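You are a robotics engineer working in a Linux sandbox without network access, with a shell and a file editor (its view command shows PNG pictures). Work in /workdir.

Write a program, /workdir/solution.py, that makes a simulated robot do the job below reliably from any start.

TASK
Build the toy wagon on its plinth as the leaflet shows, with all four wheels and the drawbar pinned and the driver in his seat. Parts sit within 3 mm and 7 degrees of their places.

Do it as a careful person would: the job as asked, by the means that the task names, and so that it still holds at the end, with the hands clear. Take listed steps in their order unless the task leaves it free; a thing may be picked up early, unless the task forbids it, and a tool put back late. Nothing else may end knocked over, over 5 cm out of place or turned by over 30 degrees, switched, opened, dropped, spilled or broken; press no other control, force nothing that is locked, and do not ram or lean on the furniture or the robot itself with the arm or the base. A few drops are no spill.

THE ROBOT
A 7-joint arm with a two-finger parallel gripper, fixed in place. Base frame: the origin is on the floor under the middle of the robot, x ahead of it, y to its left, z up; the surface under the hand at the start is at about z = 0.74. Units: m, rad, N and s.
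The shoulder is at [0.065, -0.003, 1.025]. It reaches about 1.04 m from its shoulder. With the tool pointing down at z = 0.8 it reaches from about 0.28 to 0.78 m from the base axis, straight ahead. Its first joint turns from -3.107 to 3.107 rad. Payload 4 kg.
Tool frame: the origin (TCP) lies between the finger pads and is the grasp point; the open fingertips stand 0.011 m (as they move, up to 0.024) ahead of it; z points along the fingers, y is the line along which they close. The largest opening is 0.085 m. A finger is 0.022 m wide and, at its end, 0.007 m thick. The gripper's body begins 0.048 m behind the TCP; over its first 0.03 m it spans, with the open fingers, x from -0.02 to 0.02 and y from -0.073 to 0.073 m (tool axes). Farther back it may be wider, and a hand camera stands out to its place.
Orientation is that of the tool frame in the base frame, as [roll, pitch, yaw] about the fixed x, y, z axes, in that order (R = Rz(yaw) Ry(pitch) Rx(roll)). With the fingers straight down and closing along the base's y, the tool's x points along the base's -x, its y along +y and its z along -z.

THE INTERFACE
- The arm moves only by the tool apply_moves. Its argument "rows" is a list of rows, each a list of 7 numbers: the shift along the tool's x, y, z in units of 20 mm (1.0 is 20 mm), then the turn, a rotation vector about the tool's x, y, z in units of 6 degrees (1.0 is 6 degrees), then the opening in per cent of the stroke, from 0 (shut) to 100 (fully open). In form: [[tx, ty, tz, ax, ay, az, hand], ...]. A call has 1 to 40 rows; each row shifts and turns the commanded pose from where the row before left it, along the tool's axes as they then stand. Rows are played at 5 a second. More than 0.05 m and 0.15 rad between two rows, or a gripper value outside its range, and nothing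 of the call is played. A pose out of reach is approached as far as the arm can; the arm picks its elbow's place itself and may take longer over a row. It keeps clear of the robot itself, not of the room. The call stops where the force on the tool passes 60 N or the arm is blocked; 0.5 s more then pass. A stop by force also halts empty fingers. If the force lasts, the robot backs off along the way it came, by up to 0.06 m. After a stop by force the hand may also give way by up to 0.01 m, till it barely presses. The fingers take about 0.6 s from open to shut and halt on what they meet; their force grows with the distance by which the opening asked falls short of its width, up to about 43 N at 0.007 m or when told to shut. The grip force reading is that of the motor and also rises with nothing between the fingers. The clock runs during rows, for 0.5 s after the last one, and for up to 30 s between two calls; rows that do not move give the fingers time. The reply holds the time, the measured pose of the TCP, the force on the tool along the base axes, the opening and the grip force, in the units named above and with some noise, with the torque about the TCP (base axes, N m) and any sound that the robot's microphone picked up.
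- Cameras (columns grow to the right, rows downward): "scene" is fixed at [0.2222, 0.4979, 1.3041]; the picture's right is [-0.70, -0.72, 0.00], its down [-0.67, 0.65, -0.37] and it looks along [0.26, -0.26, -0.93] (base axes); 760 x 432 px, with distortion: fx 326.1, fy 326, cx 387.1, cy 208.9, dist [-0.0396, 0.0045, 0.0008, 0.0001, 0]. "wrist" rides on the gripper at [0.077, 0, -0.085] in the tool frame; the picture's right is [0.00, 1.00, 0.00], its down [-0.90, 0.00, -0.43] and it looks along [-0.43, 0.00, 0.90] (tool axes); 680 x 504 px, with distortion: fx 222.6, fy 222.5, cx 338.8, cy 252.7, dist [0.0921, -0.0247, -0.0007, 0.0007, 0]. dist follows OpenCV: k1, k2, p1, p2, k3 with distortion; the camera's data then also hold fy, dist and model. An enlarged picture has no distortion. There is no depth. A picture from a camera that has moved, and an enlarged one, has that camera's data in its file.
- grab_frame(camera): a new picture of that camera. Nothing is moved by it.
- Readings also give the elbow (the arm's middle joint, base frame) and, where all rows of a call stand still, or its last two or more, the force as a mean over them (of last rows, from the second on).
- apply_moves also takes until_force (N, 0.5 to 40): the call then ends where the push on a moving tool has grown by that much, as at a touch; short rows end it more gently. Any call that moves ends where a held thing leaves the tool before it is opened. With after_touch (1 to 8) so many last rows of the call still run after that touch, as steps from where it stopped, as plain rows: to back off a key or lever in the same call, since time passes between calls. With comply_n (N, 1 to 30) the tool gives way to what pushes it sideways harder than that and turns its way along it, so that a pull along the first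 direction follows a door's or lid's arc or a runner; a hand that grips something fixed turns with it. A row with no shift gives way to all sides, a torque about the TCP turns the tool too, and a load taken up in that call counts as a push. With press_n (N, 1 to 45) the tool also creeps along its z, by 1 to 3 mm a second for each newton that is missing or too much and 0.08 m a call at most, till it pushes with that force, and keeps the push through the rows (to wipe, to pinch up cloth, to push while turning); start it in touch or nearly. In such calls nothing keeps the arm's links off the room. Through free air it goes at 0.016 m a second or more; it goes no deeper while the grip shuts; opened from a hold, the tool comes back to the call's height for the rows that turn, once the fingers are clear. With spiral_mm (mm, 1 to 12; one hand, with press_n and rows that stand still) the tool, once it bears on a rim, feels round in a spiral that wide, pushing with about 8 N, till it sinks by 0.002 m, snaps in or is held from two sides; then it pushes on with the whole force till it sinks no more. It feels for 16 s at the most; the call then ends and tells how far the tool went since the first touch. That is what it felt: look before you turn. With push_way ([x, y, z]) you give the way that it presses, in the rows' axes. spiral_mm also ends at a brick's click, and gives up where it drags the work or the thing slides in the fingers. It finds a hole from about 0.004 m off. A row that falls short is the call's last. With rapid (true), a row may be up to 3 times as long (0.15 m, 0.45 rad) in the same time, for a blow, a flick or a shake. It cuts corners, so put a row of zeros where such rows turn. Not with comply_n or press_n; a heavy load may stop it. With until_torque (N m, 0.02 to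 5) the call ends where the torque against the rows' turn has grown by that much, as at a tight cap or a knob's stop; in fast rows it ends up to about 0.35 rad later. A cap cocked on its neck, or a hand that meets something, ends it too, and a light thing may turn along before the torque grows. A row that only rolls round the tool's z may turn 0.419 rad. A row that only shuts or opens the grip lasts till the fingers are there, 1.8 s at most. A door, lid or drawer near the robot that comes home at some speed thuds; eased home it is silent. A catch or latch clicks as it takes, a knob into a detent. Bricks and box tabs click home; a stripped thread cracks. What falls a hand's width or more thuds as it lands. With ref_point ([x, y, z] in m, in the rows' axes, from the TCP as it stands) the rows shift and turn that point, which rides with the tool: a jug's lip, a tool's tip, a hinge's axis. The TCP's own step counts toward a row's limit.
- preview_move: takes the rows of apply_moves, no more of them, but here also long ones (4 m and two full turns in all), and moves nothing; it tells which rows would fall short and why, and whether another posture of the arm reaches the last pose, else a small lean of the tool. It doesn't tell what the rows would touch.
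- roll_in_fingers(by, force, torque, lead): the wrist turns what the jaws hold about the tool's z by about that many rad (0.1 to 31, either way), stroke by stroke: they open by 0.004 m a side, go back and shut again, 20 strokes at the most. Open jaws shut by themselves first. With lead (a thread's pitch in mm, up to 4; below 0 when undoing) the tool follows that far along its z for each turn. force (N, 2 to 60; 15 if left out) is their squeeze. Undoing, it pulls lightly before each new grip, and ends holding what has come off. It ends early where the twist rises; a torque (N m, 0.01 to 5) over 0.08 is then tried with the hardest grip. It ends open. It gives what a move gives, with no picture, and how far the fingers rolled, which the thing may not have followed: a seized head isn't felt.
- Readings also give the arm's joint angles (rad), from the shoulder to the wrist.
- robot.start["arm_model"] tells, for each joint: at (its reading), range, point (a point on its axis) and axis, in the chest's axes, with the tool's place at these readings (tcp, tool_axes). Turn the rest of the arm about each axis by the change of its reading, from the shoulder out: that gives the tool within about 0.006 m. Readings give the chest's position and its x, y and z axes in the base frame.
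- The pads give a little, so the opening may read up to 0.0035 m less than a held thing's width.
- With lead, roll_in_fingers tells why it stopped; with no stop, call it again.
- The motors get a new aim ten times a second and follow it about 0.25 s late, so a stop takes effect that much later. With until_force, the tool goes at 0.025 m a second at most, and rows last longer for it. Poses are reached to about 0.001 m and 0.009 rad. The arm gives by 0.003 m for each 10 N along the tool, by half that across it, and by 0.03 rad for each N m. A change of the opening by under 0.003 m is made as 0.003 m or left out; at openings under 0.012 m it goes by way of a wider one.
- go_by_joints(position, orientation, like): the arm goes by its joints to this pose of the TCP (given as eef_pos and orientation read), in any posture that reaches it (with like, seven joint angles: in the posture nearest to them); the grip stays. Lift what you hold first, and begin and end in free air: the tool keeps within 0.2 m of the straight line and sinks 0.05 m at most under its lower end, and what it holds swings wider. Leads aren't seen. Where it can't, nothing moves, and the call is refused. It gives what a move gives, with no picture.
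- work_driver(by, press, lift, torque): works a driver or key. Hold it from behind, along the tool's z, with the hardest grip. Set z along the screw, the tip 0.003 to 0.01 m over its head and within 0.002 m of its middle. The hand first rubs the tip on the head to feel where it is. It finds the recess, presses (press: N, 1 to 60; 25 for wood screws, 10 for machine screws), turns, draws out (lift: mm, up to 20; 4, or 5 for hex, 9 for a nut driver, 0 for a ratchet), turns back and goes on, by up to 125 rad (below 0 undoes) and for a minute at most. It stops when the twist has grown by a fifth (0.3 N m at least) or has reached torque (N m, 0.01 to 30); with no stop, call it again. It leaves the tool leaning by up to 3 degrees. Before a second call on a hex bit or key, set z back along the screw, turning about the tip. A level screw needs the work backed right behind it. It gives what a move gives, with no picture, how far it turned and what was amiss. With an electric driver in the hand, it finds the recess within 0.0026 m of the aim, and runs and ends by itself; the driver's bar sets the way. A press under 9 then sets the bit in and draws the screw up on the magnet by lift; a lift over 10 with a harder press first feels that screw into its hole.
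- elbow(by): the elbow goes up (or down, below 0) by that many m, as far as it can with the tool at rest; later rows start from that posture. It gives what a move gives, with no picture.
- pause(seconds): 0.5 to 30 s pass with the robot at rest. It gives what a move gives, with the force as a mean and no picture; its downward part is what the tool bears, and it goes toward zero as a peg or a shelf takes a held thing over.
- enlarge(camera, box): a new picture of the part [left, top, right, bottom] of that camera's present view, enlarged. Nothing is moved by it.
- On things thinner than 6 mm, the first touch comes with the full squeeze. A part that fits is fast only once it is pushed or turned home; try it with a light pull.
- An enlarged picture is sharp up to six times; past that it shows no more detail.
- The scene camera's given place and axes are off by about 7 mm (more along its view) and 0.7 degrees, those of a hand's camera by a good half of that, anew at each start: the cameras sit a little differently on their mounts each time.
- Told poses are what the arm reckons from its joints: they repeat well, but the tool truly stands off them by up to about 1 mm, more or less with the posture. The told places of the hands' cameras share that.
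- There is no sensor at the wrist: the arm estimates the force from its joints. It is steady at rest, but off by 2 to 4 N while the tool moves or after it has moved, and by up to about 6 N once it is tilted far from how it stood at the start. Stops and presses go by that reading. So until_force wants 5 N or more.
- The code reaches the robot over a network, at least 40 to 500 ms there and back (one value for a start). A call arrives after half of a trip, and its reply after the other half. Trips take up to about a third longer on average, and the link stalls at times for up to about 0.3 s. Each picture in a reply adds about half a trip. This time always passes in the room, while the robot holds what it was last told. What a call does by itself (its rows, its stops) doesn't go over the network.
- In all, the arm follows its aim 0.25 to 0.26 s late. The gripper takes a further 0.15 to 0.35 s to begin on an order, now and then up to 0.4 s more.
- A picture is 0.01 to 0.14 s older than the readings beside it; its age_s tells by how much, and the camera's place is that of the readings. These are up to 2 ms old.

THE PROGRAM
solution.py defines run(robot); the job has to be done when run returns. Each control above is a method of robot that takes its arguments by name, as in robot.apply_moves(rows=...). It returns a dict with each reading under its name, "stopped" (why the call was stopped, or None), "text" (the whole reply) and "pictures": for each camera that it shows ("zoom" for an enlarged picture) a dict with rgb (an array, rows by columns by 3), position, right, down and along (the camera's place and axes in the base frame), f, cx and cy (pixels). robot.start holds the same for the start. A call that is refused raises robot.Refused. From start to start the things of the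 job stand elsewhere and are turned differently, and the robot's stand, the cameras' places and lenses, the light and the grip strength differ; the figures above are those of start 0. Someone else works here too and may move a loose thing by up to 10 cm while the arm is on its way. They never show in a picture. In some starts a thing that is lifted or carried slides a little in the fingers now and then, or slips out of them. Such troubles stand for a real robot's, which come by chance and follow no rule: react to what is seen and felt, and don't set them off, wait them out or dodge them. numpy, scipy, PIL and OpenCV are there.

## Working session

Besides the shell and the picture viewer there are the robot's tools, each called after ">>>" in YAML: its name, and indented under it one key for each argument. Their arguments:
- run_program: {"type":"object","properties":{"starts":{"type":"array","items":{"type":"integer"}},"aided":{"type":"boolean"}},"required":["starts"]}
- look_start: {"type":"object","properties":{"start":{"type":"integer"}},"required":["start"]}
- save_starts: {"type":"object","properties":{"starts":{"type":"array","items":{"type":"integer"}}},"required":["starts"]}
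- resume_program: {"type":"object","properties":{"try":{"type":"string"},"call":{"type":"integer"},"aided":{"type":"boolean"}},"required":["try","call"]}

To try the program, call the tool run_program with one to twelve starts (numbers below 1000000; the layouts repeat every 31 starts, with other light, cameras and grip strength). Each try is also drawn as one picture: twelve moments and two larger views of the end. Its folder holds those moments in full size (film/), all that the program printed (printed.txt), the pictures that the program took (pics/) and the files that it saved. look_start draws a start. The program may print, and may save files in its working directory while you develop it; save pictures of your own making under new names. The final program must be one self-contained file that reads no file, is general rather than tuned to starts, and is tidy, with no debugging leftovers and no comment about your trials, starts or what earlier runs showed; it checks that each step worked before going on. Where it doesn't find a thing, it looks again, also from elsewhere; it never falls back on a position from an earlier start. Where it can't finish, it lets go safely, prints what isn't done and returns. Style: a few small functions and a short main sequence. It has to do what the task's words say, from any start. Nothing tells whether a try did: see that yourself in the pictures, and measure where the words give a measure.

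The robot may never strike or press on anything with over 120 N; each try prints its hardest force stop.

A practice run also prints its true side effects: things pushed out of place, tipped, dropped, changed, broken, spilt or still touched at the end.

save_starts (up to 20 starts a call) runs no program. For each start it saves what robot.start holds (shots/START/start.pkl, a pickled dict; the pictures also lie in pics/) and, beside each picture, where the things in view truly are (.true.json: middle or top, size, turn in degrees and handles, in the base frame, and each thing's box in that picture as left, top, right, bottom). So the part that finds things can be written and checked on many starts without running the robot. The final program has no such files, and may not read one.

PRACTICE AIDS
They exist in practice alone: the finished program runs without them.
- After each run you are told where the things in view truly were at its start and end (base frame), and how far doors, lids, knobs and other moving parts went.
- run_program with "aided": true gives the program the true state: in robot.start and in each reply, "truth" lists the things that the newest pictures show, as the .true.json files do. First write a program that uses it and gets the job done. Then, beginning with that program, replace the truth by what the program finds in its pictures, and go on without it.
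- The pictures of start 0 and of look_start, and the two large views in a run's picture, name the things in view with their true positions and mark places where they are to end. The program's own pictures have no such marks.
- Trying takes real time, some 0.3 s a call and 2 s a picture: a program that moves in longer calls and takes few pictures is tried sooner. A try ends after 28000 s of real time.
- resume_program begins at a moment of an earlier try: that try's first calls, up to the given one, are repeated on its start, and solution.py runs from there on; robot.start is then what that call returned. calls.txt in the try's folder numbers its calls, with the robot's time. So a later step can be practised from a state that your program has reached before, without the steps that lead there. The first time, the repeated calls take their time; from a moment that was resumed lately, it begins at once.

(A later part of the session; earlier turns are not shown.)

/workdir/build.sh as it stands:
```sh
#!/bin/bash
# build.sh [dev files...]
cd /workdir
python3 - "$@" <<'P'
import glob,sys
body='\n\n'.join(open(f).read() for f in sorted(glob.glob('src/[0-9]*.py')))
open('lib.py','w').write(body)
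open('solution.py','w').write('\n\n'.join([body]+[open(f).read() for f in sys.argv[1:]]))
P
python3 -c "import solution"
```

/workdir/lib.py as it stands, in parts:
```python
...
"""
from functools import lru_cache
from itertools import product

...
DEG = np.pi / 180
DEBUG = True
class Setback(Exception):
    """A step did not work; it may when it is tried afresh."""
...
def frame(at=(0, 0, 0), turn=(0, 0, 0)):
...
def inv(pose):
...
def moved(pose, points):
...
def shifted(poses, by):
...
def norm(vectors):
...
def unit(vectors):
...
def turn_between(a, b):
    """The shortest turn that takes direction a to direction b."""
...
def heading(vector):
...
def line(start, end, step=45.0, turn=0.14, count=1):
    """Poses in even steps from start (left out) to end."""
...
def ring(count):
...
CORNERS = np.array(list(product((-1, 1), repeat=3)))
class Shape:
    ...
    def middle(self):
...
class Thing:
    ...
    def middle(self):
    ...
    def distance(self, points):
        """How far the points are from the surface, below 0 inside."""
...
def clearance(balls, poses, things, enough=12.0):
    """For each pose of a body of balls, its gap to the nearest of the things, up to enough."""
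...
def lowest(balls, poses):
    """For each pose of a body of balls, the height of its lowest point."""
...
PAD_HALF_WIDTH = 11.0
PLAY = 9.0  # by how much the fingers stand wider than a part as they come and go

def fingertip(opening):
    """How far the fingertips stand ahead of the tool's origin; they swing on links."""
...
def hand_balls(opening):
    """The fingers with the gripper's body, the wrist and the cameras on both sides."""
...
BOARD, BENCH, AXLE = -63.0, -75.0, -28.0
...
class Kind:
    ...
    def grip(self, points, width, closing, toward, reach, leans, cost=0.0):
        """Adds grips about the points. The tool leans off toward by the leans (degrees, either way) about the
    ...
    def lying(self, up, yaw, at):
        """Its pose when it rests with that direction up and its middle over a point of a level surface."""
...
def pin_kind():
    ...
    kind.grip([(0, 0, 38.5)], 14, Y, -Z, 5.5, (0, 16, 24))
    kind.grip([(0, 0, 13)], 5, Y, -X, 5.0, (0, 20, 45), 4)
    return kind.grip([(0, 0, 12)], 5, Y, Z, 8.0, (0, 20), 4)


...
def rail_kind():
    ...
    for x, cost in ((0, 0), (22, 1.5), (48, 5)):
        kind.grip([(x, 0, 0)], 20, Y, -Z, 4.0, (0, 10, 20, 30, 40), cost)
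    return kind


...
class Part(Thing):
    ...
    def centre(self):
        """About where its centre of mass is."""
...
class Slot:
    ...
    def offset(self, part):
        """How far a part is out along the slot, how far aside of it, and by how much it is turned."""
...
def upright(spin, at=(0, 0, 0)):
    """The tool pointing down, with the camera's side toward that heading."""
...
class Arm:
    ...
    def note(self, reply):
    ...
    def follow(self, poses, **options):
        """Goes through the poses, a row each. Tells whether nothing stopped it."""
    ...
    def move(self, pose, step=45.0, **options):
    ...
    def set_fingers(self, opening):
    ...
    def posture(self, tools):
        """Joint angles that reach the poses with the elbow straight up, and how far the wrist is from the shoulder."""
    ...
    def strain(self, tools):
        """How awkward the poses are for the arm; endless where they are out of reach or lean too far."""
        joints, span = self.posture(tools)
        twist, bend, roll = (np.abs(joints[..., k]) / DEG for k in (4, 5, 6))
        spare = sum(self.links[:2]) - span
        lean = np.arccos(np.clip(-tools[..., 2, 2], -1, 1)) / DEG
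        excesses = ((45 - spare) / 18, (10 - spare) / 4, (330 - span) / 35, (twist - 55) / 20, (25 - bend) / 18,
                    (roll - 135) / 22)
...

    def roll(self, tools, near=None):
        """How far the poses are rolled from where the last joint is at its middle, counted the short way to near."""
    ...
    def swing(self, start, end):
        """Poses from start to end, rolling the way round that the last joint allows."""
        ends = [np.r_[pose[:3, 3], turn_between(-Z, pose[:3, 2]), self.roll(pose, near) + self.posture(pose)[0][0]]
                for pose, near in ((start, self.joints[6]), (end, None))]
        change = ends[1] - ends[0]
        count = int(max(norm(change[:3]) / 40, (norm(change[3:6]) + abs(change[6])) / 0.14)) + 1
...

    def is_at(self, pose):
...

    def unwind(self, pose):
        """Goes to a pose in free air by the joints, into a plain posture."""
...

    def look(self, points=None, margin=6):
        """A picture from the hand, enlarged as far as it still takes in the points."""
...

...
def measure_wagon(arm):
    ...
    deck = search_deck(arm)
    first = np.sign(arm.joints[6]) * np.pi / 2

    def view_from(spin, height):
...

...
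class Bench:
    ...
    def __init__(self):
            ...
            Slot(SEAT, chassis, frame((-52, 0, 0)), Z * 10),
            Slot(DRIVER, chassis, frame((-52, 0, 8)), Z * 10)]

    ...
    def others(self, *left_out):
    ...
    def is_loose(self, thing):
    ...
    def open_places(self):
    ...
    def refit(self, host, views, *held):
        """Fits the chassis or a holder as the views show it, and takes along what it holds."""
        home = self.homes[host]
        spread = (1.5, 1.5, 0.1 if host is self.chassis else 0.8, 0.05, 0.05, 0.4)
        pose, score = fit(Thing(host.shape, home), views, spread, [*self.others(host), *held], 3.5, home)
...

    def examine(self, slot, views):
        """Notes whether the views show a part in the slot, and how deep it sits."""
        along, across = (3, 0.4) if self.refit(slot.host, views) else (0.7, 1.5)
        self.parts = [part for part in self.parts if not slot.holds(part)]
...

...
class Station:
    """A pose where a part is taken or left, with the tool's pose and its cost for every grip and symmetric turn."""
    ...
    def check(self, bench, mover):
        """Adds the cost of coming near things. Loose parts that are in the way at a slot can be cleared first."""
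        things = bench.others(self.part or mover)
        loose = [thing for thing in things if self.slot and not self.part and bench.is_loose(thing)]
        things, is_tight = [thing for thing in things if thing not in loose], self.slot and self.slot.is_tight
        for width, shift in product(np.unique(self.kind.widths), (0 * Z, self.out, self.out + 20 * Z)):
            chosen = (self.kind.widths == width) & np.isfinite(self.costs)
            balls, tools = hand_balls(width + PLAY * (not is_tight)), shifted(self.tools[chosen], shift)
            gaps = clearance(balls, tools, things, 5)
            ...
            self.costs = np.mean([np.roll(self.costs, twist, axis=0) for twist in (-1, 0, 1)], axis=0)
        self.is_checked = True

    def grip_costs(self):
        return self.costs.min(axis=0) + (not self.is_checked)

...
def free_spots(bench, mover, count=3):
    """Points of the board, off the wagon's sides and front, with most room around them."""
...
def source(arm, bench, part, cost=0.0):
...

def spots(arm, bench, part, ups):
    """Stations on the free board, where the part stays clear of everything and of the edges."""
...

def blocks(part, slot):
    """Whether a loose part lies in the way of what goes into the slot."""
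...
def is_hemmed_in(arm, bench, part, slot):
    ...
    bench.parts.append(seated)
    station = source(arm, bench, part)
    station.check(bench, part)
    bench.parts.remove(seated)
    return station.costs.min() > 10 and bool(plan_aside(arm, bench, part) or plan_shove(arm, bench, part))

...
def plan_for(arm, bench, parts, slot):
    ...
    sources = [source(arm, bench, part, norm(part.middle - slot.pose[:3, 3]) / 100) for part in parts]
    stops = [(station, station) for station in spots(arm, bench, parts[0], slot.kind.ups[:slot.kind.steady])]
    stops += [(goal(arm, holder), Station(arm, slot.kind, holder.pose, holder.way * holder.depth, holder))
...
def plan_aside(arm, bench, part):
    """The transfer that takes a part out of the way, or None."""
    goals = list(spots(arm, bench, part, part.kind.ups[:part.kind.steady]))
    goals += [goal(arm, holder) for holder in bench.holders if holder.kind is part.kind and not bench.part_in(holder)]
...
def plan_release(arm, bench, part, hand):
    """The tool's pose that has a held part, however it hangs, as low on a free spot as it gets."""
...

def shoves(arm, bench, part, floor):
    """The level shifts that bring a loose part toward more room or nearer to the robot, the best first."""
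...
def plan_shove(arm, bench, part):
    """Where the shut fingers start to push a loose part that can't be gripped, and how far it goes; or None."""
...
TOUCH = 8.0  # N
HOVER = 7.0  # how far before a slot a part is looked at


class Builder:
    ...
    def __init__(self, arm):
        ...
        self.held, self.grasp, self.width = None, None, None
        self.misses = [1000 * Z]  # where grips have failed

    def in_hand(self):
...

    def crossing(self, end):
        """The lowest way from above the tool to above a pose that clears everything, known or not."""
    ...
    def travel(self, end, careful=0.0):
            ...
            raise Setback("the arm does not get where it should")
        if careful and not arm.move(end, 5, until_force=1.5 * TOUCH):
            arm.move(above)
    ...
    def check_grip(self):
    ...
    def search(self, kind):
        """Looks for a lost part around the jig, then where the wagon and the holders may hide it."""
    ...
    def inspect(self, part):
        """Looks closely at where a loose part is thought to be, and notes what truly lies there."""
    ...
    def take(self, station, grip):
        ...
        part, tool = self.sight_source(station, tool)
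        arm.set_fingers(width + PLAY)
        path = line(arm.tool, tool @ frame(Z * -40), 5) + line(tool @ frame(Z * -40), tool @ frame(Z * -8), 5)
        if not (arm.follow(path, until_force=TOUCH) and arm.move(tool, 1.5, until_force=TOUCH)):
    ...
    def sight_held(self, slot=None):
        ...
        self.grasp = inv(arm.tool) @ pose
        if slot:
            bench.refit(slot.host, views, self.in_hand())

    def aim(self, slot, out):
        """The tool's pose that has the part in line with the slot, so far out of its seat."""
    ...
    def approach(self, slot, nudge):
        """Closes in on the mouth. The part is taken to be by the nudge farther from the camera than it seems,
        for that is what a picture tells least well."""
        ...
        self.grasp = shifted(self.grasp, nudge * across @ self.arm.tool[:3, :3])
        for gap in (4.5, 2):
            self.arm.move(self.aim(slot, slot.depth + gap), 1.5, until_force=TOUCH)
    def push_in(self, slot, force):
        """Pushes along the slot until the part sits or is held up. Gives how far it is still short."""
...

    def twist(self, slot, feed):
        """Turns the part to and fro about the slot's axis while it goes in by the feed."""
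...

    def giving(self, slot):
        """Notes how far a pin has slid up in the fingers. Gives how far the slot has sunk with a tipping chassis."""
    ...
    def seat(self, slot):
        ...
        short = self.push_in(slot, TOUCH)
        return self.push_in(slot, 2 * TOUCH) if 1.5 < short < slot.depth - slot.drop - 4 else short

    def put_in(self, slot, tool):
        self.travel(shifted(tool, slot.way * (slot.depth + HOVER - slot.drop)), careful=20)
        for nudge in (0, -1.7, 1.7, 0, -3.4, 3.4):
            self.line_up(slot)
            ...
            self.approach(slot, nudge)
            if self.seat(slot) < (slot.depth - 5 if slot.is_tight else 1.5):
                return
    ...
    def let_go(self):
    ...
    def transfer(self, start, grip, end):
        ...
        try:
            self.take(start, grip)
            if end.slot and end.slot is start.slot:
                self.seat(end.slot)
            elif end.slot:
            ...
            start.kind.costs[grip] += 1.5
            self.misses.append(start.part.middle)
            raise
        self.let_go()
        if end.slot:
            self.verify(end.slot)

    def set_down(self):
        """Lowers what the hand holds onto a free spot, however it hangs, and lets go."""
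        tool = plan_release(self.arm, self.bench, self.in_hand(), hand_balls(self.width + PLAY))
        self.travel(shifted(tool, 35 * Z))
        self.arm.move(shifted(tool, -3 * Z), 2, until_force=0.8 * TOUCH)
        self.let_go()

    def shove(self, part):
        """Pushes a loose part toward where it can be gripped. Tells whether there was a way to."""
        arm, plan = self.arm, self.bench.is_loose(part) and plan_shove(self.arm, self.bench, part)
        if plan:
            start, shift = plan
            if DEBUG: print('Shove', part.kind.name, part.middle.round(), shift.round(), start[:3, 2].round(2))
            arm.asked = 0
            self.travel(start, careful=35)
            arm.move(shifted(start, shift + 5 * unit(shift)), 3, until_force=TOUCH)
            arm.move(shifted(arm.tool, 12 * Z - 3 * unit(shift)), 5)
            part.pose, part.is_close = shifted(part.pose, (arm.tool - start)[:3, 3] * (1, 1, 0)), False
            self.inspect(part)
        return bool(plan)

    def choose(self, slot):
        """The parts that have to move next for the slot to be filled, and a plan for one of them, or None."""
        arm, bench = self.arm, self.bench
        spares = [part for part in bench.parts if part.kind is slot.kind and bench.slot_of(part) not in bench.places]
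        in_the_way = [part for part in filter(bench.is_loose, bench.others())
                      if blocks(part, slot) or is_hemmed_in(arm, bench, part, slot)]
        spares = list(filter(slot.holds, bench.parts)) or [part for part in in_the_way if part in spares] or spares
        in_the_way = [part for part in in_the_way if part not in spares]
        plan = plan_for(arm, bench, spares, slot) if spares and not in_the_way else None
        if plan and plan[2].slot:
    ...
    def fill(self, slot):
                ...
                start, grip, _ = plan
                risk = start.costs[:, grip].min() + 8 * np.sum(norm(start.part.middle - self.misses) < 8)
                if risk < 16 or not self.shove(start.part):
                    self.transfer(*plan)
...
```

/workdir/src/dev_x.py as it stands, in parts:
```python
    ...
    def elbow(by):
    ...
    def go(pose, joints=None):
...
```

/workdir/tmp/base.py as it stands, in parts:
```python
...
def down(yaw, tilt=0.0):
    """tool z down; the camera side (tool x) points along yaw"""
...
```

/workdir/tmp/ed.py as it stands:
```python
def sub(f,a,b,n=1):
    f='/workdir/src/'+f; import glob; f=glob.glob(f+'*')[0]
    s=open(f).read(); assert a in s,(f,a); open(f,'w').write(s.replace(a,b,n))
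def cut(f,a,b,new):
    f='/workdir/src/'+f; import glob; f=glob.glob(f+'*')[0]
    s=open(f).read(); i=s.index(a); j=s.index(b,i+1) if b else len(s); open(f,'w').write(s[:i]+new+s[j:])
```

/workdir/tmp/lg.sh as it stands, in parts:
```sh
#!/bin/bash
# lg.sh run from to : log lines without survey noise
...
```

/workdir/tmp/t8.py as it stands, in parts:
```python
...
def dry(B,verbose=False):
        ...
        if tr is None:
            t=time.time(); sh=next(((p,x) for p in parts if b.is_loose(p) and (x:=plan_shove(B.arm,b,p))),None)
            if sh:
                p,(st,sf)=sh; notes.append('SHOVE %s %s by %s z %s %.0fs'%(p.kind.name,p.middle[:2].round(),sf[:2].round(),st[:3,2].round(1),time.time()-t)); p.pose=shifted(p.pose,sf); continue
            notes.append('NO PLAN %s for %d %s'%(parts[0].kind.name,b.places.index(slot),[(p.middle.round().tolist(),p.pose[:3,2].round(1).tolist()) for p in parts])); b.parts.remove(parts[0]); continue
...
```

```bash
cd /workdir/tmp; python show.py 026_start12:663 026_start19:730 026_start1:519 026_start12:811 026_start19:722 026_start1:534; cd ..; tmp/lg.sh 026_start12 640 652 'loose|track'; tmp/lg.sh 026_start12 693 765 'loose|track|host|examine|hand|stopped'; tmp/lg.sh 026_start1 500 515 'loose|track'; tmp/lg.sh 026_start1 551 600 'loose|track|host|examine|hand|stopped'; for r in runs/02[36]*; do grep -h -E "examine (driver|seat) \[-5" $r/log.txt | tail -2 | tr -s ' ' | tr '\n' ' '; done
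```

```text
026_start12:663 [('wagon seat', array([-51.7,  -1.1,  11.3]), 0, -90)] [-51.3    0.07  51.22]
026_start19:730 [] [-49.99   0.04  28.22]
026_start1:519 [('turned stake', array([-10.2,  31.2,  31.3]), 4, -59)] [-8.62 27.52 35.54]
026_start12:811 [] [-51.25  -0.88  51.76]
026_start1:534 [('turned stake', array([-10.2,  31.2,  37.3]), 3, -59)] [-8.63 28.25 41.28]
 642 in hand [-0.1 -0.3 -0.1] [0.3 0.4 -0.4] 0.96 1
 642 host [0. 0. 0.] 0 0
 645 pushed [-0.1 0.4 0.4] of 10 [1.6 0. -0.3]
 649 host [-0.1 -0.4 -0.1] 0.23 1
 649 examine seat [-52. -1. -0.] [-0.3 0.5 0.3] 0.95
 649 STEP 17 driver
 649 route 11.8 [([-208, -74, -63], 6, [-52, -1, 8])]
 709 STEP 17 driver
 709 route 11.6 [([-171, 90, -62], 7, [-52, -1, 8])]
 713 blob driver [-170.6 90.9 -36.5] [0. 0. 1.] 0.75
 713 STEP 17 driver
 713 route 11.6 [([-171, 91, -63], 7, [-52, -1, 8])]
 719 shut 23.7 of 24 [0.5 0.7 -0.4] [0.6 -0.8 1.4]
 726 pushed [1.9 1. 0.4] of 10 [-1.3 0.6 5.6]
 727 pushed [1.9 0.8 0. ] of 10 [-0.9 -0.5 9.4]
 734 pushed [2. 0.2 0.3] of 10 [0.3 0.4 5.3]
 735 pushed [2. 0.2 0.2] of 10 [-0.8 0.4 8.8]
 742 pushed [10.8 0.4 0.2] of 10 [-0. 0.5 0.5]
 747 pushed [1.9 0.1 0.2] of 10 [-1.9 0.9 4. ]
 748 pushed [1.9 0.2 0.3] of 10 [-2.8 1. 6.8]
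 755 pushed [10.7 1.3 0.4] of 10 [1.8 -0. 0.2]
 762 pushed [8.3 0.3 0.3] of 10 [-0.2 -0.4 1.9]
 763 Setback: the driver does not go in
 503 host [-0.8 -1.1 0. ] 0.02 1
 503 examine stake [81. -29. -12.] [-1.6 0.5 0.7] 0.8
 503 STEP 12 stake
 503 route 12.4 [([-37, 346, -58], 4, [-9, 27, -12])]
 505 host [1.5 -4.1 1.6] -0.17 0.54
 505 examine stake [-38. 341. -58.] [2.5 2.4 1.7] 0.9
 509 shut 14.9 of 15 [0.3 0.3 -0.3] [-0. 0.4 -0.7]
 513 in hand [0.2 0.1 0.3] [0.1 -0.7 -0.2] 0.87 1
 513 host [-0.3 -0.7 -0.1] 0.06 0.96
 551 Setback: the stake does not go in
 568 STEP 12 stake
 568 route 12.6 [([7, 345, -60], 5, [-8, 28, -12])]
 574 shut 14.9 of 15 [-0.2 -0. -0.5] [0.5 0.5 0.1]
 581 pushed [-0.2 0.4 0.1] of 12 [0.7 0.4 0.3]
 585 STEP 13 stake
 585 route 13.8 [([43, -325, -59], 0, [-8, -28, -12])]
 589 blob stake [40. -295.1 -55.6] [1. 0.01 0. ] 0.92
 589 blob stake [113.3 -273.4 -58.4] [1. 0.04 -0.01] 0.26
 589 blob stake [111.8 -265.4 -55.6] [1. -0.1 0. ] 0.27
 589 STEP 13 stake
 589 route 28.3 [([40, -261, -56], 22, [-187, 209, -56]), ([-187, 209, -56], 19, [-8, -28, -12])]
 595 shut 14.9 of 15 [0.3 0.6 0. ] [0.8 0.7 0.2]
 719 examine driver [-52. 0. 8.] [0. 0. 0.] 0.0  723 examine driver [-52. 0. 8.] [1. 0.4 0.3] 0.86  690 examine driver [-52. -0. 8.] [0. 0. 0.] 0.0  694 examine driver [-51. -1. 8.] [0.8 0.7 0.2] 0.82  696 examine driver [-52. -1. 8.] [5.6 0.6 1.2] 0.85  700 examine driver [-52. -0. 8.] [1. 0.3 0.1] 0.78  748 examine seat [-52. -0. -0.] [-0.3 0.2 0.1] 0.85  748 examine driver [-52. -0. 8.] [0.9 0.2 0.6] 0.87  822 examine seat [-52. -1. 0.] [0. 0.3 0.4] 0.85  822 examine driver [-52. -1. 8.] [1.3 0.1 0.3] 0.87  822 examine seat [-51. 1. 0.] [0.3 0.1 0.4] 0.85  822 examine driver [-51. 0. 8.] [1.5 0.1 0.2] 0.87  786 examine seat [-52. 0. -0.] [-0.4 0.2 0.8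] 0.78  786 examine driver [-52. 0. 8.] [0.7 0.1 0.3] 0.73  771 examine seat [-52. 0. -0.] [-0.7 0.1 0.3] 0.85  771 examine driver [-52. 0. 8.] [0.7 0.1 0.3] 0.87 
```

View /workdir/tmp/a.png

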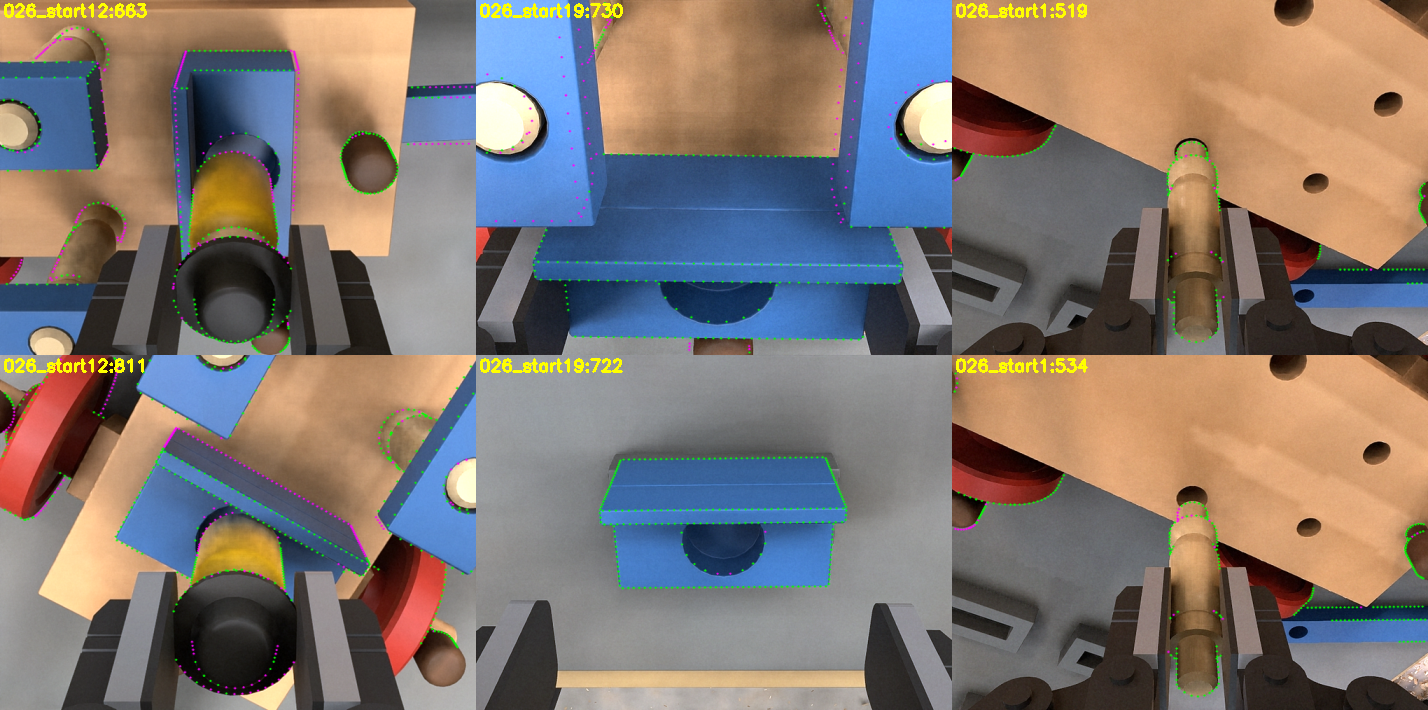

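```bash
cd /workdir/tmp; cat > ps.py <<'E'
import glob,re,sys,collections
D=collections.defaultdict(list)
for f in sorted(glob.glob(f'/workdir/runs/{sys.argv[1]}_start*/log.txt')):
    cur=None
    for l in open(f):
        if 'STEP' in l: kind=l.split(None,3)[3].strip()
        if ' shut ' in l: cur=None
        m=re.search(r'(pushed|wiggled) \[ *(\S+).* of (\S+)',l)
        if m:
            if cur is None: cur=[f.split('start')[1].split('/')[0]+':'+l.split()[0]]; D[kind,m[3]].append(cur)
            cur.append(m[1][0].strip('p')+m[2])
for k,v in D.items(): print(k,len(v),'; '.join(' '.join(c) for c in v if len(c)>2))
E
python ps.py 026
```

```text
('wheel', '39.5') 40 12:67 32.8 -0.5; 17:33 31.4 0.6; 27:39 25. -0.7; 27:108 31.5 -0.4
('linchpin', '26.0') 43 3:313 25.9 25.6 9.4
('drawbar', '26.0') 9 17:466 1.6 -0.1; 2:402 25.4 25.1 25. -0.4
('stake', '12.0') 21 1:477 9.3 -1.3; 1:516 4.1 4. 15.4 3.6 3.6 3.1 3.1 14.7 14.1; 12:532 9.9 0.3; 12:554 8.9 -0.1; 12:576 10.2 -0.1; 19:595 10.9 11.7 0.2; 19:639 10.7 12.1 0.3; 30:560 7.7 7.6 10.8 9.6 -0.6
('side rail', '12.0') 10 12:602 1.8 0.5; 19:708 3.2 2. 0.7
('seat', '10.0') 8 19:733 9.6 9.5 9.7 9.5 9.7 9.9; 30:696 9.1 8.9 3.4; 30:725 10.1 10. 8.6 0.4
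('driver', '10.0') 7 12:666 9.1 10.1 10.7 9.6 11.3 11.; 12:726 1.9 1.9 2. 2. 10.8 1.9 1.9 10.7 8.3
('wheel', '10.0') 2 
('drawbar', '10.0') 1 
```

```bash
cd /workdir; rm -rf tmp/src_026; cp -r src tmp/src_026; cd tmp; cat > e1.py <<'E'
from ed import *
sub('10','from functools import lru_cache\nfrom itertools import product','from contextlib import suppress\nfrom functools import lru_cache\nfrom itertools import islice, product')
sub('20',"PLAY = 9.0  # by how much the fingers stand wider than a part as they come and go","PLAY, LEAST_PLAY = 9.0, 5.0  # by how much the fingers stand wider than a part as they come and go")
sub('25','''    kind.grip([(0, 0, 13)], 5, Y, -X, 5.0, (0, 20, 45), 4)
''','''    kind.grip([(0, 0, 38.5)], 14, Y, -X, 3.5, (0, 20, 32, 45), 6)
    kind.grip([(0, 0, 49)], 14, Y, -X, 3.5, (0,), 6)
    kind.grip([(0, 0, 14)], 5, Y, -X, 4.5, (0, 8, 20, 45), 4)
    kind.grip([(0, 0, 16), (0, 0, 2)], 5, Y, -X, 3.0, (0, 8, 20, 32), 9)
''')
sub('25','''        kind.grip([(x, 0, 0)], 20, Y, -Z, 4.0, (0, 10, 20, 30, 40), cost)
    return kind
''','''        kind.grip([(x, 0, 0)], 20, Y, -Z, 4.0, (0, 10, 20, 30, 40), cost)
    return kind.grip([(64, 0, 0)], 20, Y, -Z, 4.0, (0,), 12)
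''')
sub('50',"frame((-52, 0, 8)), Z * 10)","frame((-52, 0, 9)), Z * 9)")
sub('50',"0.1 if host is self.chassis else 0.8","0.1 if host is self.chassis else 0.3")
sub('50',"(3, 0.4) if self.refit(slot.host, views) else (0.7, 1.5)","(3, 0.4) if self.refit(slot.host, views) and slot in self.places else (0.5, 1.5)")
# arm
sub('40','''        twist, bend, roll = (np.abs(joints[..., k]) / DEG for k in (4, 5, 6))
''','''        twist, bend, roll = np.abs(joints[..., 4]) / DEG, joints[..., 5] / DEG, np.abs(joints[..., 6]) / DEG
''')
sub('40',"(25 - bend) / 18","(25 - bend) / 10")
cut('40','''        ends = [np.r_[pose[:3, 3], turn_between''','''        change = ends''','''        twist, bend, roll = self.posture(end)[0][4:]
        if bend * self.joints[5] < 0 and abs(self.joints[4]) > np.pi / 4:
            roll += np.pi * (np.sign(self.joints[4]) - np.sign(roll))
        ends = [np.r_[pose[:3, 3], turn_between(-Z, pose[:3, 2]), self.roll(pose, near) + self.posture(pose)[0][0]]
                for pose, near in ((start, self.joints[4] + self.joints[6]), (end, twist + roll))]
''')
cut('40','    def unwind(','    def look(','''    def raise_elbow(self):
        if abs(self.joints[2]) > 25 * DEG:
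            with suppress(self.robot.Refused):
                self.note(self.robot.elbow(by=0.3))

    def is_wound(self):
        """Whether the shoulder or the wrist has turned over."""
        return np.abs(self.joints[[2, 4]]).max() > 100 * DEG

    def rest(self):
        """A high pose at which shoulder and wrist are almost straight."""
        bearing = heading(self.tool[:3, 3] - self.shoulder)
        return frame(self.shoulder, Z * bearing) @ upright(0, (540, 0, 20)) @ frame(turn=Y * 40 * DEG)

    def unwind(self):
        """Takes an empty hand from high up to the rest pose by the joints, into a plain posture."""
        joints, pose = self.posture(self.rest())[0], self.origin @ self.rest()
        joints[0] += heading(self.origin[:3, 0])
        orientation = Rotation.from_matrix(pose[:3, :3]).as_euler("xyz")
        with suppress(self.robot.Refused):
            self.note(self.robot.go_by_joints(position=(pose[:3, 3] / 1000).tolist(), orientation=orientation.tolist(),
                                              like=joints.tolist()))

''')
sub('45','''    first = np.sign(arm.joints[6]) * np.pi / 2
''','''    arm.raise_elbow()
    if arm.is_wound():
        arm.unwind()
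    first = np.copysign(np.pi / 2, arm.joints[6])
''')
# plan
sub('60',"balls, tools = hand_balls(width + PLAY * (not is_tight)), shifted","balls, tools = hand_balls(width + play), shifted")
sub('60',"        for width, shift in product(np.unique","        play = 0 if is_tight else LEAST_PLAY if self.part else PLAY\n        for width, shift in product(np.unique")
cut('60','def spots(','def blocks(','''def spots(arm, bench, kind, mover):
    """Stations on the free board, where a part stays clear of everything and of the edges."""
    for spot, up, yaw in product(free_spots(bench, mover), kind.ups[:kind.steady], range(0, 360, 30)):
        laid = Part(kind, kind.lying(up, yaw * DEG, spot))
        is_on_board = bench.floors[1].distance(laid.corners * (1, 1, 0) + BENCH * Z).max() < 0
        if (yaw == 0 or up[0] or not kind.is_round) and is_on_board:
            gap = clearance(laid.shape.balls, laid.pose, bench.others(mover), 20)[0]
            if gap > 6 and not any(blocks(laid, slot) for slot in bench.open_places()):
                yield Station(arm, kind, laid.pose, 2 * Z, cost=(20 - gap) / 4)


''')
sub('60',"plan_shove(arm, bench, part))","next(shoves(arm, bench, part), None))")
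sub('60',"    stops = [(station, station) for station in spots(arm, bench, parts[0], slot.kind.ups[:slot.kind.steady])]","    stops = [(station, station) for station in spots(arm, bench, slot.kind, parts[0] if len(parts) == 1 else None)]")
sub('60',"spots(arm, bench, part, part.kind.ups[:part.kind.steady])","spots(arm, bench, part.kind, part)")
cut('60','def shoves(',None,'''def helpful_shifts(arm, bench, part, floor, ways):
    """The shifts along the level ways that bring a loose part to where it is easier to grip, the best first."""
    things = bench.others(part) + [bench.floors[1]] * (floor is bench.floors[2])
    lengths, options = np.arange(0, 95, 5), []
    for way in ways:
        poses = [shifted(part.pose, length * way) for length in lengths]
        gaps = clearance(part.shape.balls, poses, things, 30)
        under = (part.centre + np.outer(lengths, way)) * (1, 1, 0) + floor.middle[2] * Z
        margins = -floor.distance(under)
        count = np.minimum.accumulate((gaps > min(gaps[0] - 1, 3)) & (margins > min(margins[0] - 1, 25))).sum()
        costs = np.maximum(norm((under - arm.shoulder)[:, :2]) - 620, 0) / 6 + lengths / 10 - (gaps + margins) / 4
        stations = [Station(arm, part.kind, pose, 2 * Z, part=part) for pose in poses[:count:2]]
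        costs = costs[:count:2] + [min(station.check(bench, part), 40) for station in stations]
        if costs.min() < costs[0] - 1:
            options.append((costs.min(), lengths[2 * costs.argmin()] * way))
    return [shift for _, shift in sorted(options, key=lambda option: option[0])]


def tips_on(point, spin, lean):
    """The tool's pose that has the lowest part of the shut fingertips at a point."""
    tool = frame(turn=lean) @ upright(spin)
    corners = moved(tool, CORNERS * (PAD_HALF_WIDTH, 7, 0) + Z * fingertip(0))
    return shifted(tool, point - corners[corners[:, 2] < corners[:, 2].min() + 0.5].mean(axis=0))


def rolls(arm, bench, part, floor):
    """Strokes that roll a lying round part under the fingertips; it goes half as far as they do."""
    pose, half, _ = max(part.shape.solids, key=lambda solid: solid[1].prod())
    top, side = (part.pose @ pose)[:3, 3] + half[0] * Z, unit(np.cross(Z, part.pose[:3, 2]))
    for shift in helpful_shifts(arm, bench, part, floor, (side, -side)):
        way = unit(shift)
        for lead, lean, flip in product((8, 2, -3), (0, 15, -15, 30, -30), (0, np.pi)):
            start = tips_on(top - lead * way, heading(way) + flip, way * lean * DEG)
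            yield start, way * 2 * min(lead + 8, norm(shift)), 3.5


def pushes(arm, bench, part, floor):
    """Strokes that push a part along, aimed at its centre of mass."""
    leans = [0 * Z] + [way * angle * DEG for angle in (20, 35, 50) for way in ring(12)]
    foot = np.r_[part.centre[:2], floor.pose[2, 3] + 2.5]
    tools = np.array([tips_on(foot, spin * DEG, lean) for lean, spin in product(leans, range(0, 360, 45))])
    tools = tools[lowest(hand_balls(0), tools) > foot[2] - 1]
    for shift in helpful_shifts(arm, bench, part, floor, moved(frame(turn=Z * 7.5 * DEG), ring(24))):
        way = unit(shift)
        costs = arm.strain(shifted(tools, 60 * Z - 30 * way)) + 4 * np.abs(way @ tools[:, :3, :2]).min(axis=1)
        for tool in tools[np.argsort(costs)[:np.sum(costs < 12)]]:
            backs = np.array([shifted(tool, -way * back) for back in range(110, 0, -2)])
            yield backs[np.argmax(clearance(hand_balls(0), backs, [part], 4) < 4) - 1], shift + 5 * way, 0.0


def shoves(arm, bench, part):
    """The ways to move a loose part that can't be gripped with the shut fingers: where they start, their stroke and
    by how much they press down. A part that can roll is never pushed, for it may jam and shoot off."""
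    floor = min(bench.floors, key=lambda floor: abs(floor.pose[2, 3] - part.corners[:, 2].min()))
    balls, things = hand_balls(0), bench.others(part) + bench.floors[1:]
    strokes = rolls if part.kind.is_round and abs(part.pose[2, 2]) < 0.5 else pushes
    for start, stroke, press in strokes(arm, bench, part, floor):
        path = [shifted(start, stroke * share) for share in np.linspace(0, 1, 8)]
        rises = np.array([shifted(pose, rise * Z) for pose in (start, path[-1]) for rise in (15, 30, 50)])
        if arm.strain(rises).max() < 12 and clearance(balls, [*path, *rises], things, 2).min() > 1:
            if clearance(balls, rises[:3], [part], 3).min() > 2:
                yield start, stroke, press
''')
sub('60','''        self.is_checked = True

''','''        self.is_checked = True
        return self.costs.min()

''')
sub('60','''Loose parts that are in the way at a slot can be cleared first."""''','''Loose parts that are in the way at a slot can be cleared first.
        Gives the least cost."""''')
sub('60','''    station = source(arm, bench, part)
    station.check(bench, part)
    bench.parts.remove(seated)
    return station.costs.min() > 10 and''','''    cost = source(arm, bench, part).check(bench, part)
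    bench.parts.remove(seated)
    return cost > 10 and''')
sub('60',"        return self.costs.min()\n","        return (self.costs + self.kind.costs).min()\n")
# work
cut('70','    def crossing(','        if careful and not','''    def cross_to(self, end):
        """Goes to a pose by the lowest way that clears everything, known or not."""
        arm, things, balls = self.arm, self.bench.others() + self.bench.floors, self.balls()
        for level in BOARD + np.array([58, 78, 100, 120, 140, 165, 200, 240]):
            first, last = (shifted(pose, Z * max(level - lowest(balls, pose), 0)) for pose in (arm.tool, end))
            path = [first, *arm.swing(first, last)]
            dense = [pose for leg in zip(path, path[1:]) for pose in line(*leg, step=12, turn=0.05)]
            if clearance(balls, dense, things).min() >= 11:
                break
        arm.follow(line(arm.tool, first) + path + [last] + line(last, end, 30) + [end])
        self.check_grip()

    def travel(self, end, careful=0.0):
        """Goes up, across and down to a pose, in a plain posture; the last part of the way down is felt."""
        arm, above = self.arm, shifted(end, careful * Z)
        for attempt in range(3):
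            arm.raise_elbow()
            if self.held is None and (arm.is_wound() or attempt == 2):
                self.cross_to(arm.rest())
                arm.unwind()
            self.cross_to(above)
            if arm.is_at(above):
                break
            if DEBUG: print('Astray', (arm.joints / DEG).round(), above[:3, 3].round(), arm.tool[:3, 3].round(), (arm.posture(above)[0] / DEG).round())
        else:
            raise Setback("the arm does not get where it should")
''')
sub('70','''        arm.set_fingers(width + PLAY)
        path = line''','''        opening = max(width + np.linspace(PLAY, LEAST_PLAY, 3),
                      key=lambda opening: clearance(hand_balls(opening), tool, self.bench.others(part), 3)[0])
        arm.set_fingers(opening)
        path = line''')
sub('70','''            arm.set_fingers(width + PLAY)
            arm.move(arm.tool @ frame(Z * -40))''','''            arm.set_fingers(opening)
            arm.move(arm.tool @ frame(Z * -40))''')
sub('70','''        if slot:
            bench.refit(slot.host, views, self.in_hand())''','''        if slot and not bench.refit(slot.host, views, self.in_hand()):
            bench.refit(slot.host, [arm.look(slot.host.corners)], self.in_hand())''')
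cut('70','    def twist(','    def giving(','''    def twist(self, slot, feed, count=4):
        """Turns the part to and fro about the slot's axis, so many times, while it goes in by the feed."""
        out = slot.offset(self.in_hand())[0]
        turns = np.tile([1, 2, 1, 0, -1, -2, -1, 0], count) * (0.14 if slot.is_tight else 0.07 if slot.kind.is_round else 0.025)
        way = line(self.arm.tool, self.aim(slot, out - feed), count=len(turns))
        self.arm.follow([pose @ self.grasp @ frame(turn=Z * turn) @ inv(self.grasp) for pose, turn in zip(way, turns)])
        self.check_grip()

''')
sub('70','''        return self.push_in(slot, 2 * TOUCH) if 1.5 < short < slot.depth - slot.drop - 4 else short
''','''        if 1.5 < short < slot.depth + 1.5 and slot.way[2] and slot in self.bench.places:
            self.twist(slot, 3, count=2)
            return self.push_in(slot, TOUCH)
        return self.push_in(slot, 1.5 * TOUCH) if 1.5 < short < slot.depth - slot.drop - 4 else short
''')
sub('70',"(slot.depth - 5 if slot.is_tight else 1.5)","(slot.depth - 5 if slot.is_tight else min(slot.depth - slot.drop - 5.5, 5))")
sub('70',"for nudge in (0, -1.7, 1.7, 0, -3.4, 3.4):","for nudge in NUDGES:")
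sub('70',"HOVER = 7.0  # how far before a slot a part is looked at\n","HOVER = 7.0  # how far before a slot a part is looked at\nNUDGES = ((0, 0), (-1.8, 0), (1.8, 0), (0, 1.8), (0, -1.8), (-3.6, 0), (3.6, 0))\n")
cut('70','        """Closes in on the mouth.','        for gap in (4.5, 2)','''        """Closes in on the mouth. The part is taken to be off by the nudge: away from the camera, and aside."""
        sight = self.in_hand().pose[:3, 3] - (self.arm.tool @ self.arm.mount)[:3, 3]
        aside = unit(np.cross(slot.way, sight))
        self.grasp = shifted(self.grasp, nudge @ np.array([np.cross(aside, slot.way), aside]) @ self.arm.tool[:3, :3])
''')
sub('70',"        self.misses = [1000 * Z]  # where grips have failed","        self.misses = []  # where grips and shoves have been tried since a part was last got hold of")
sub('70','''        try:
            self.take(start, grip)
''','''        self.misses.append(start.part.middle)
        try:
            self.take(start, grip)
            self.misses.clear()
''')
sub('70','''            self.misses.append(start.part.middle)
            raise''','''            raise''')
cut('70','    def set_down(','    def choose(','''    def set_down(self):
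        """Lowers what the hand holds onto a free spot, however it hangs, and lets go."""
        arm, tool = self.arm, plan_release(self.arm, self.bench, self.in_hand(), hand_balls(self.width + PLAY))
        with suppress(Setback):
            self.travel(shifted(tool, 35 * Z))
        if self.held is not None:
            arm.move(shifted(arm.tool, Z * ((tool - arm.tool)[2, 3] - 3)), 2, until_force=0.8 * TOUCH)
            self.let_go()

    def tries_at(self, part):
        return sum(norm(part.middle - place) < 4 for place in self.misses)

    def shove(self, part):
        """Pushes or rolls a loose part toward where it can be gripped. Tells whether there was a way to."""
        arm, bench = self.arm, self.bench
        plans = list(islice(shoves(arm, bench, part), 1 + 3 * self.tries_at(part))) if bench.is_loose(part) else []
        if plans:
            start, stroke, press = plans[-1]
            if DEBUG: print('Shove', part.kind.name, part.middle.round(), stroke.round(), start[:3, 2].round(2))
            self.misses.append(part.middle)
            arm.asked = 0
            self.travel(shifted(start, 4 * Z), careful=35)
            arm.move(shifted(start, -press * Z), 1.5, until_force=1.5 * TOUCH)
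            arm.move(shifted(arm.tool, stroke), 2.5, until_force=1.5 * TOUCH)
            arm.move(shifted(arm.tool, 12 * Z), 2.5)
            part.pose, part.is_close = shifted(part.pose, (arm.tool - start)[:3, 3] * (1, 1, 0)), False
            self.inspect(part)
        return bool(plans)

''')
sub('70','''                risk = start.costs[:, grip].min() + 8 * np.sum(norm(start.part.middle - self.misses) < 8)
                if risk < 16 or not self.shove(start.part):''','''                tries = self.tries_at(start.part)
                is_risky = tries % 3 == 2 or (tries == 0 and start.costs[:, grip].min() > 25)
                if not (is_risky and self.shove(start.part)):''')
E
python e1.py && cd .. && ./build.sh src/dev_log.py && cd tmp && sed -i 's/(x:=plan_shove(B.arm,b,p))/(x:=next(shoves(B.arm,b,p),None))/; s/p,(st,sf)=sh;/p,(st,sf,pr)=sh; sf=sf\/2 if pr else sf-5*unit(sf);/' t8.py && export OMP_NUM_THREADS=1 OPENBLAS_NUM_THREADS=1 && (python t8.py $(seq 0 15) > o1 2>&1 & python t8.py $(seq 16 30) > o2 2>&1; wait; cat o1 o2 | sed -E 's/\(missing [a-z ]+\);? ?//g' | cut -c1-330)
```

```text
0 24 9s linchpin g11 [ 56 386] 20>[-130  345] 4; 
1 23 7s 
2 22 8s linchpin g11 [-194  257] 15>[-130  345] 4; 
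3 24 8s 
4 24 9s 
5 24 9s 
6 26 10s 
7 20 7s 
8 24 8s 
9 24 8s 
10 24 8s drawbar g15 [-140  -47] 14>[-88   0] 1; 
11 24 8s 
12 24 7s 
13 24 7s 
14 25 8s 
15 21 7s 
16 22 9s linchpin g0 [-130  345] 5>[ 62 -78] 44; SHOVE side rail [  45. -410.] by [-64.  64.] z [ 0.4 -0.4 -0.8] 1s
17 23 8s 
18 20 6s 
19 25 11s 
20 22 7s 
21 22 8s 
22 24 10s 
23 25 9s 
24 27 11s 
25 23 8s linchpin g11 [-193  340] 13>[-130  265] 4; 
26 25 8s 
27 26 8s side rail g21 [ -41 -360] 18>[ 37 -28] 1; 
28 19 6s 
29 24 7s 
30 24 8s SHOVE side rail [ -60. -234.] by [-19.   5.] z [-0.  0. -1.] 0s; 
```

```bash
cd /workdir; ./build.sh src/dev_log.py; df -h . | tail -1; du -sh runs
```

```text
/dev/vda        252G  3.8G   78G   5% /
2.2G	runs
```

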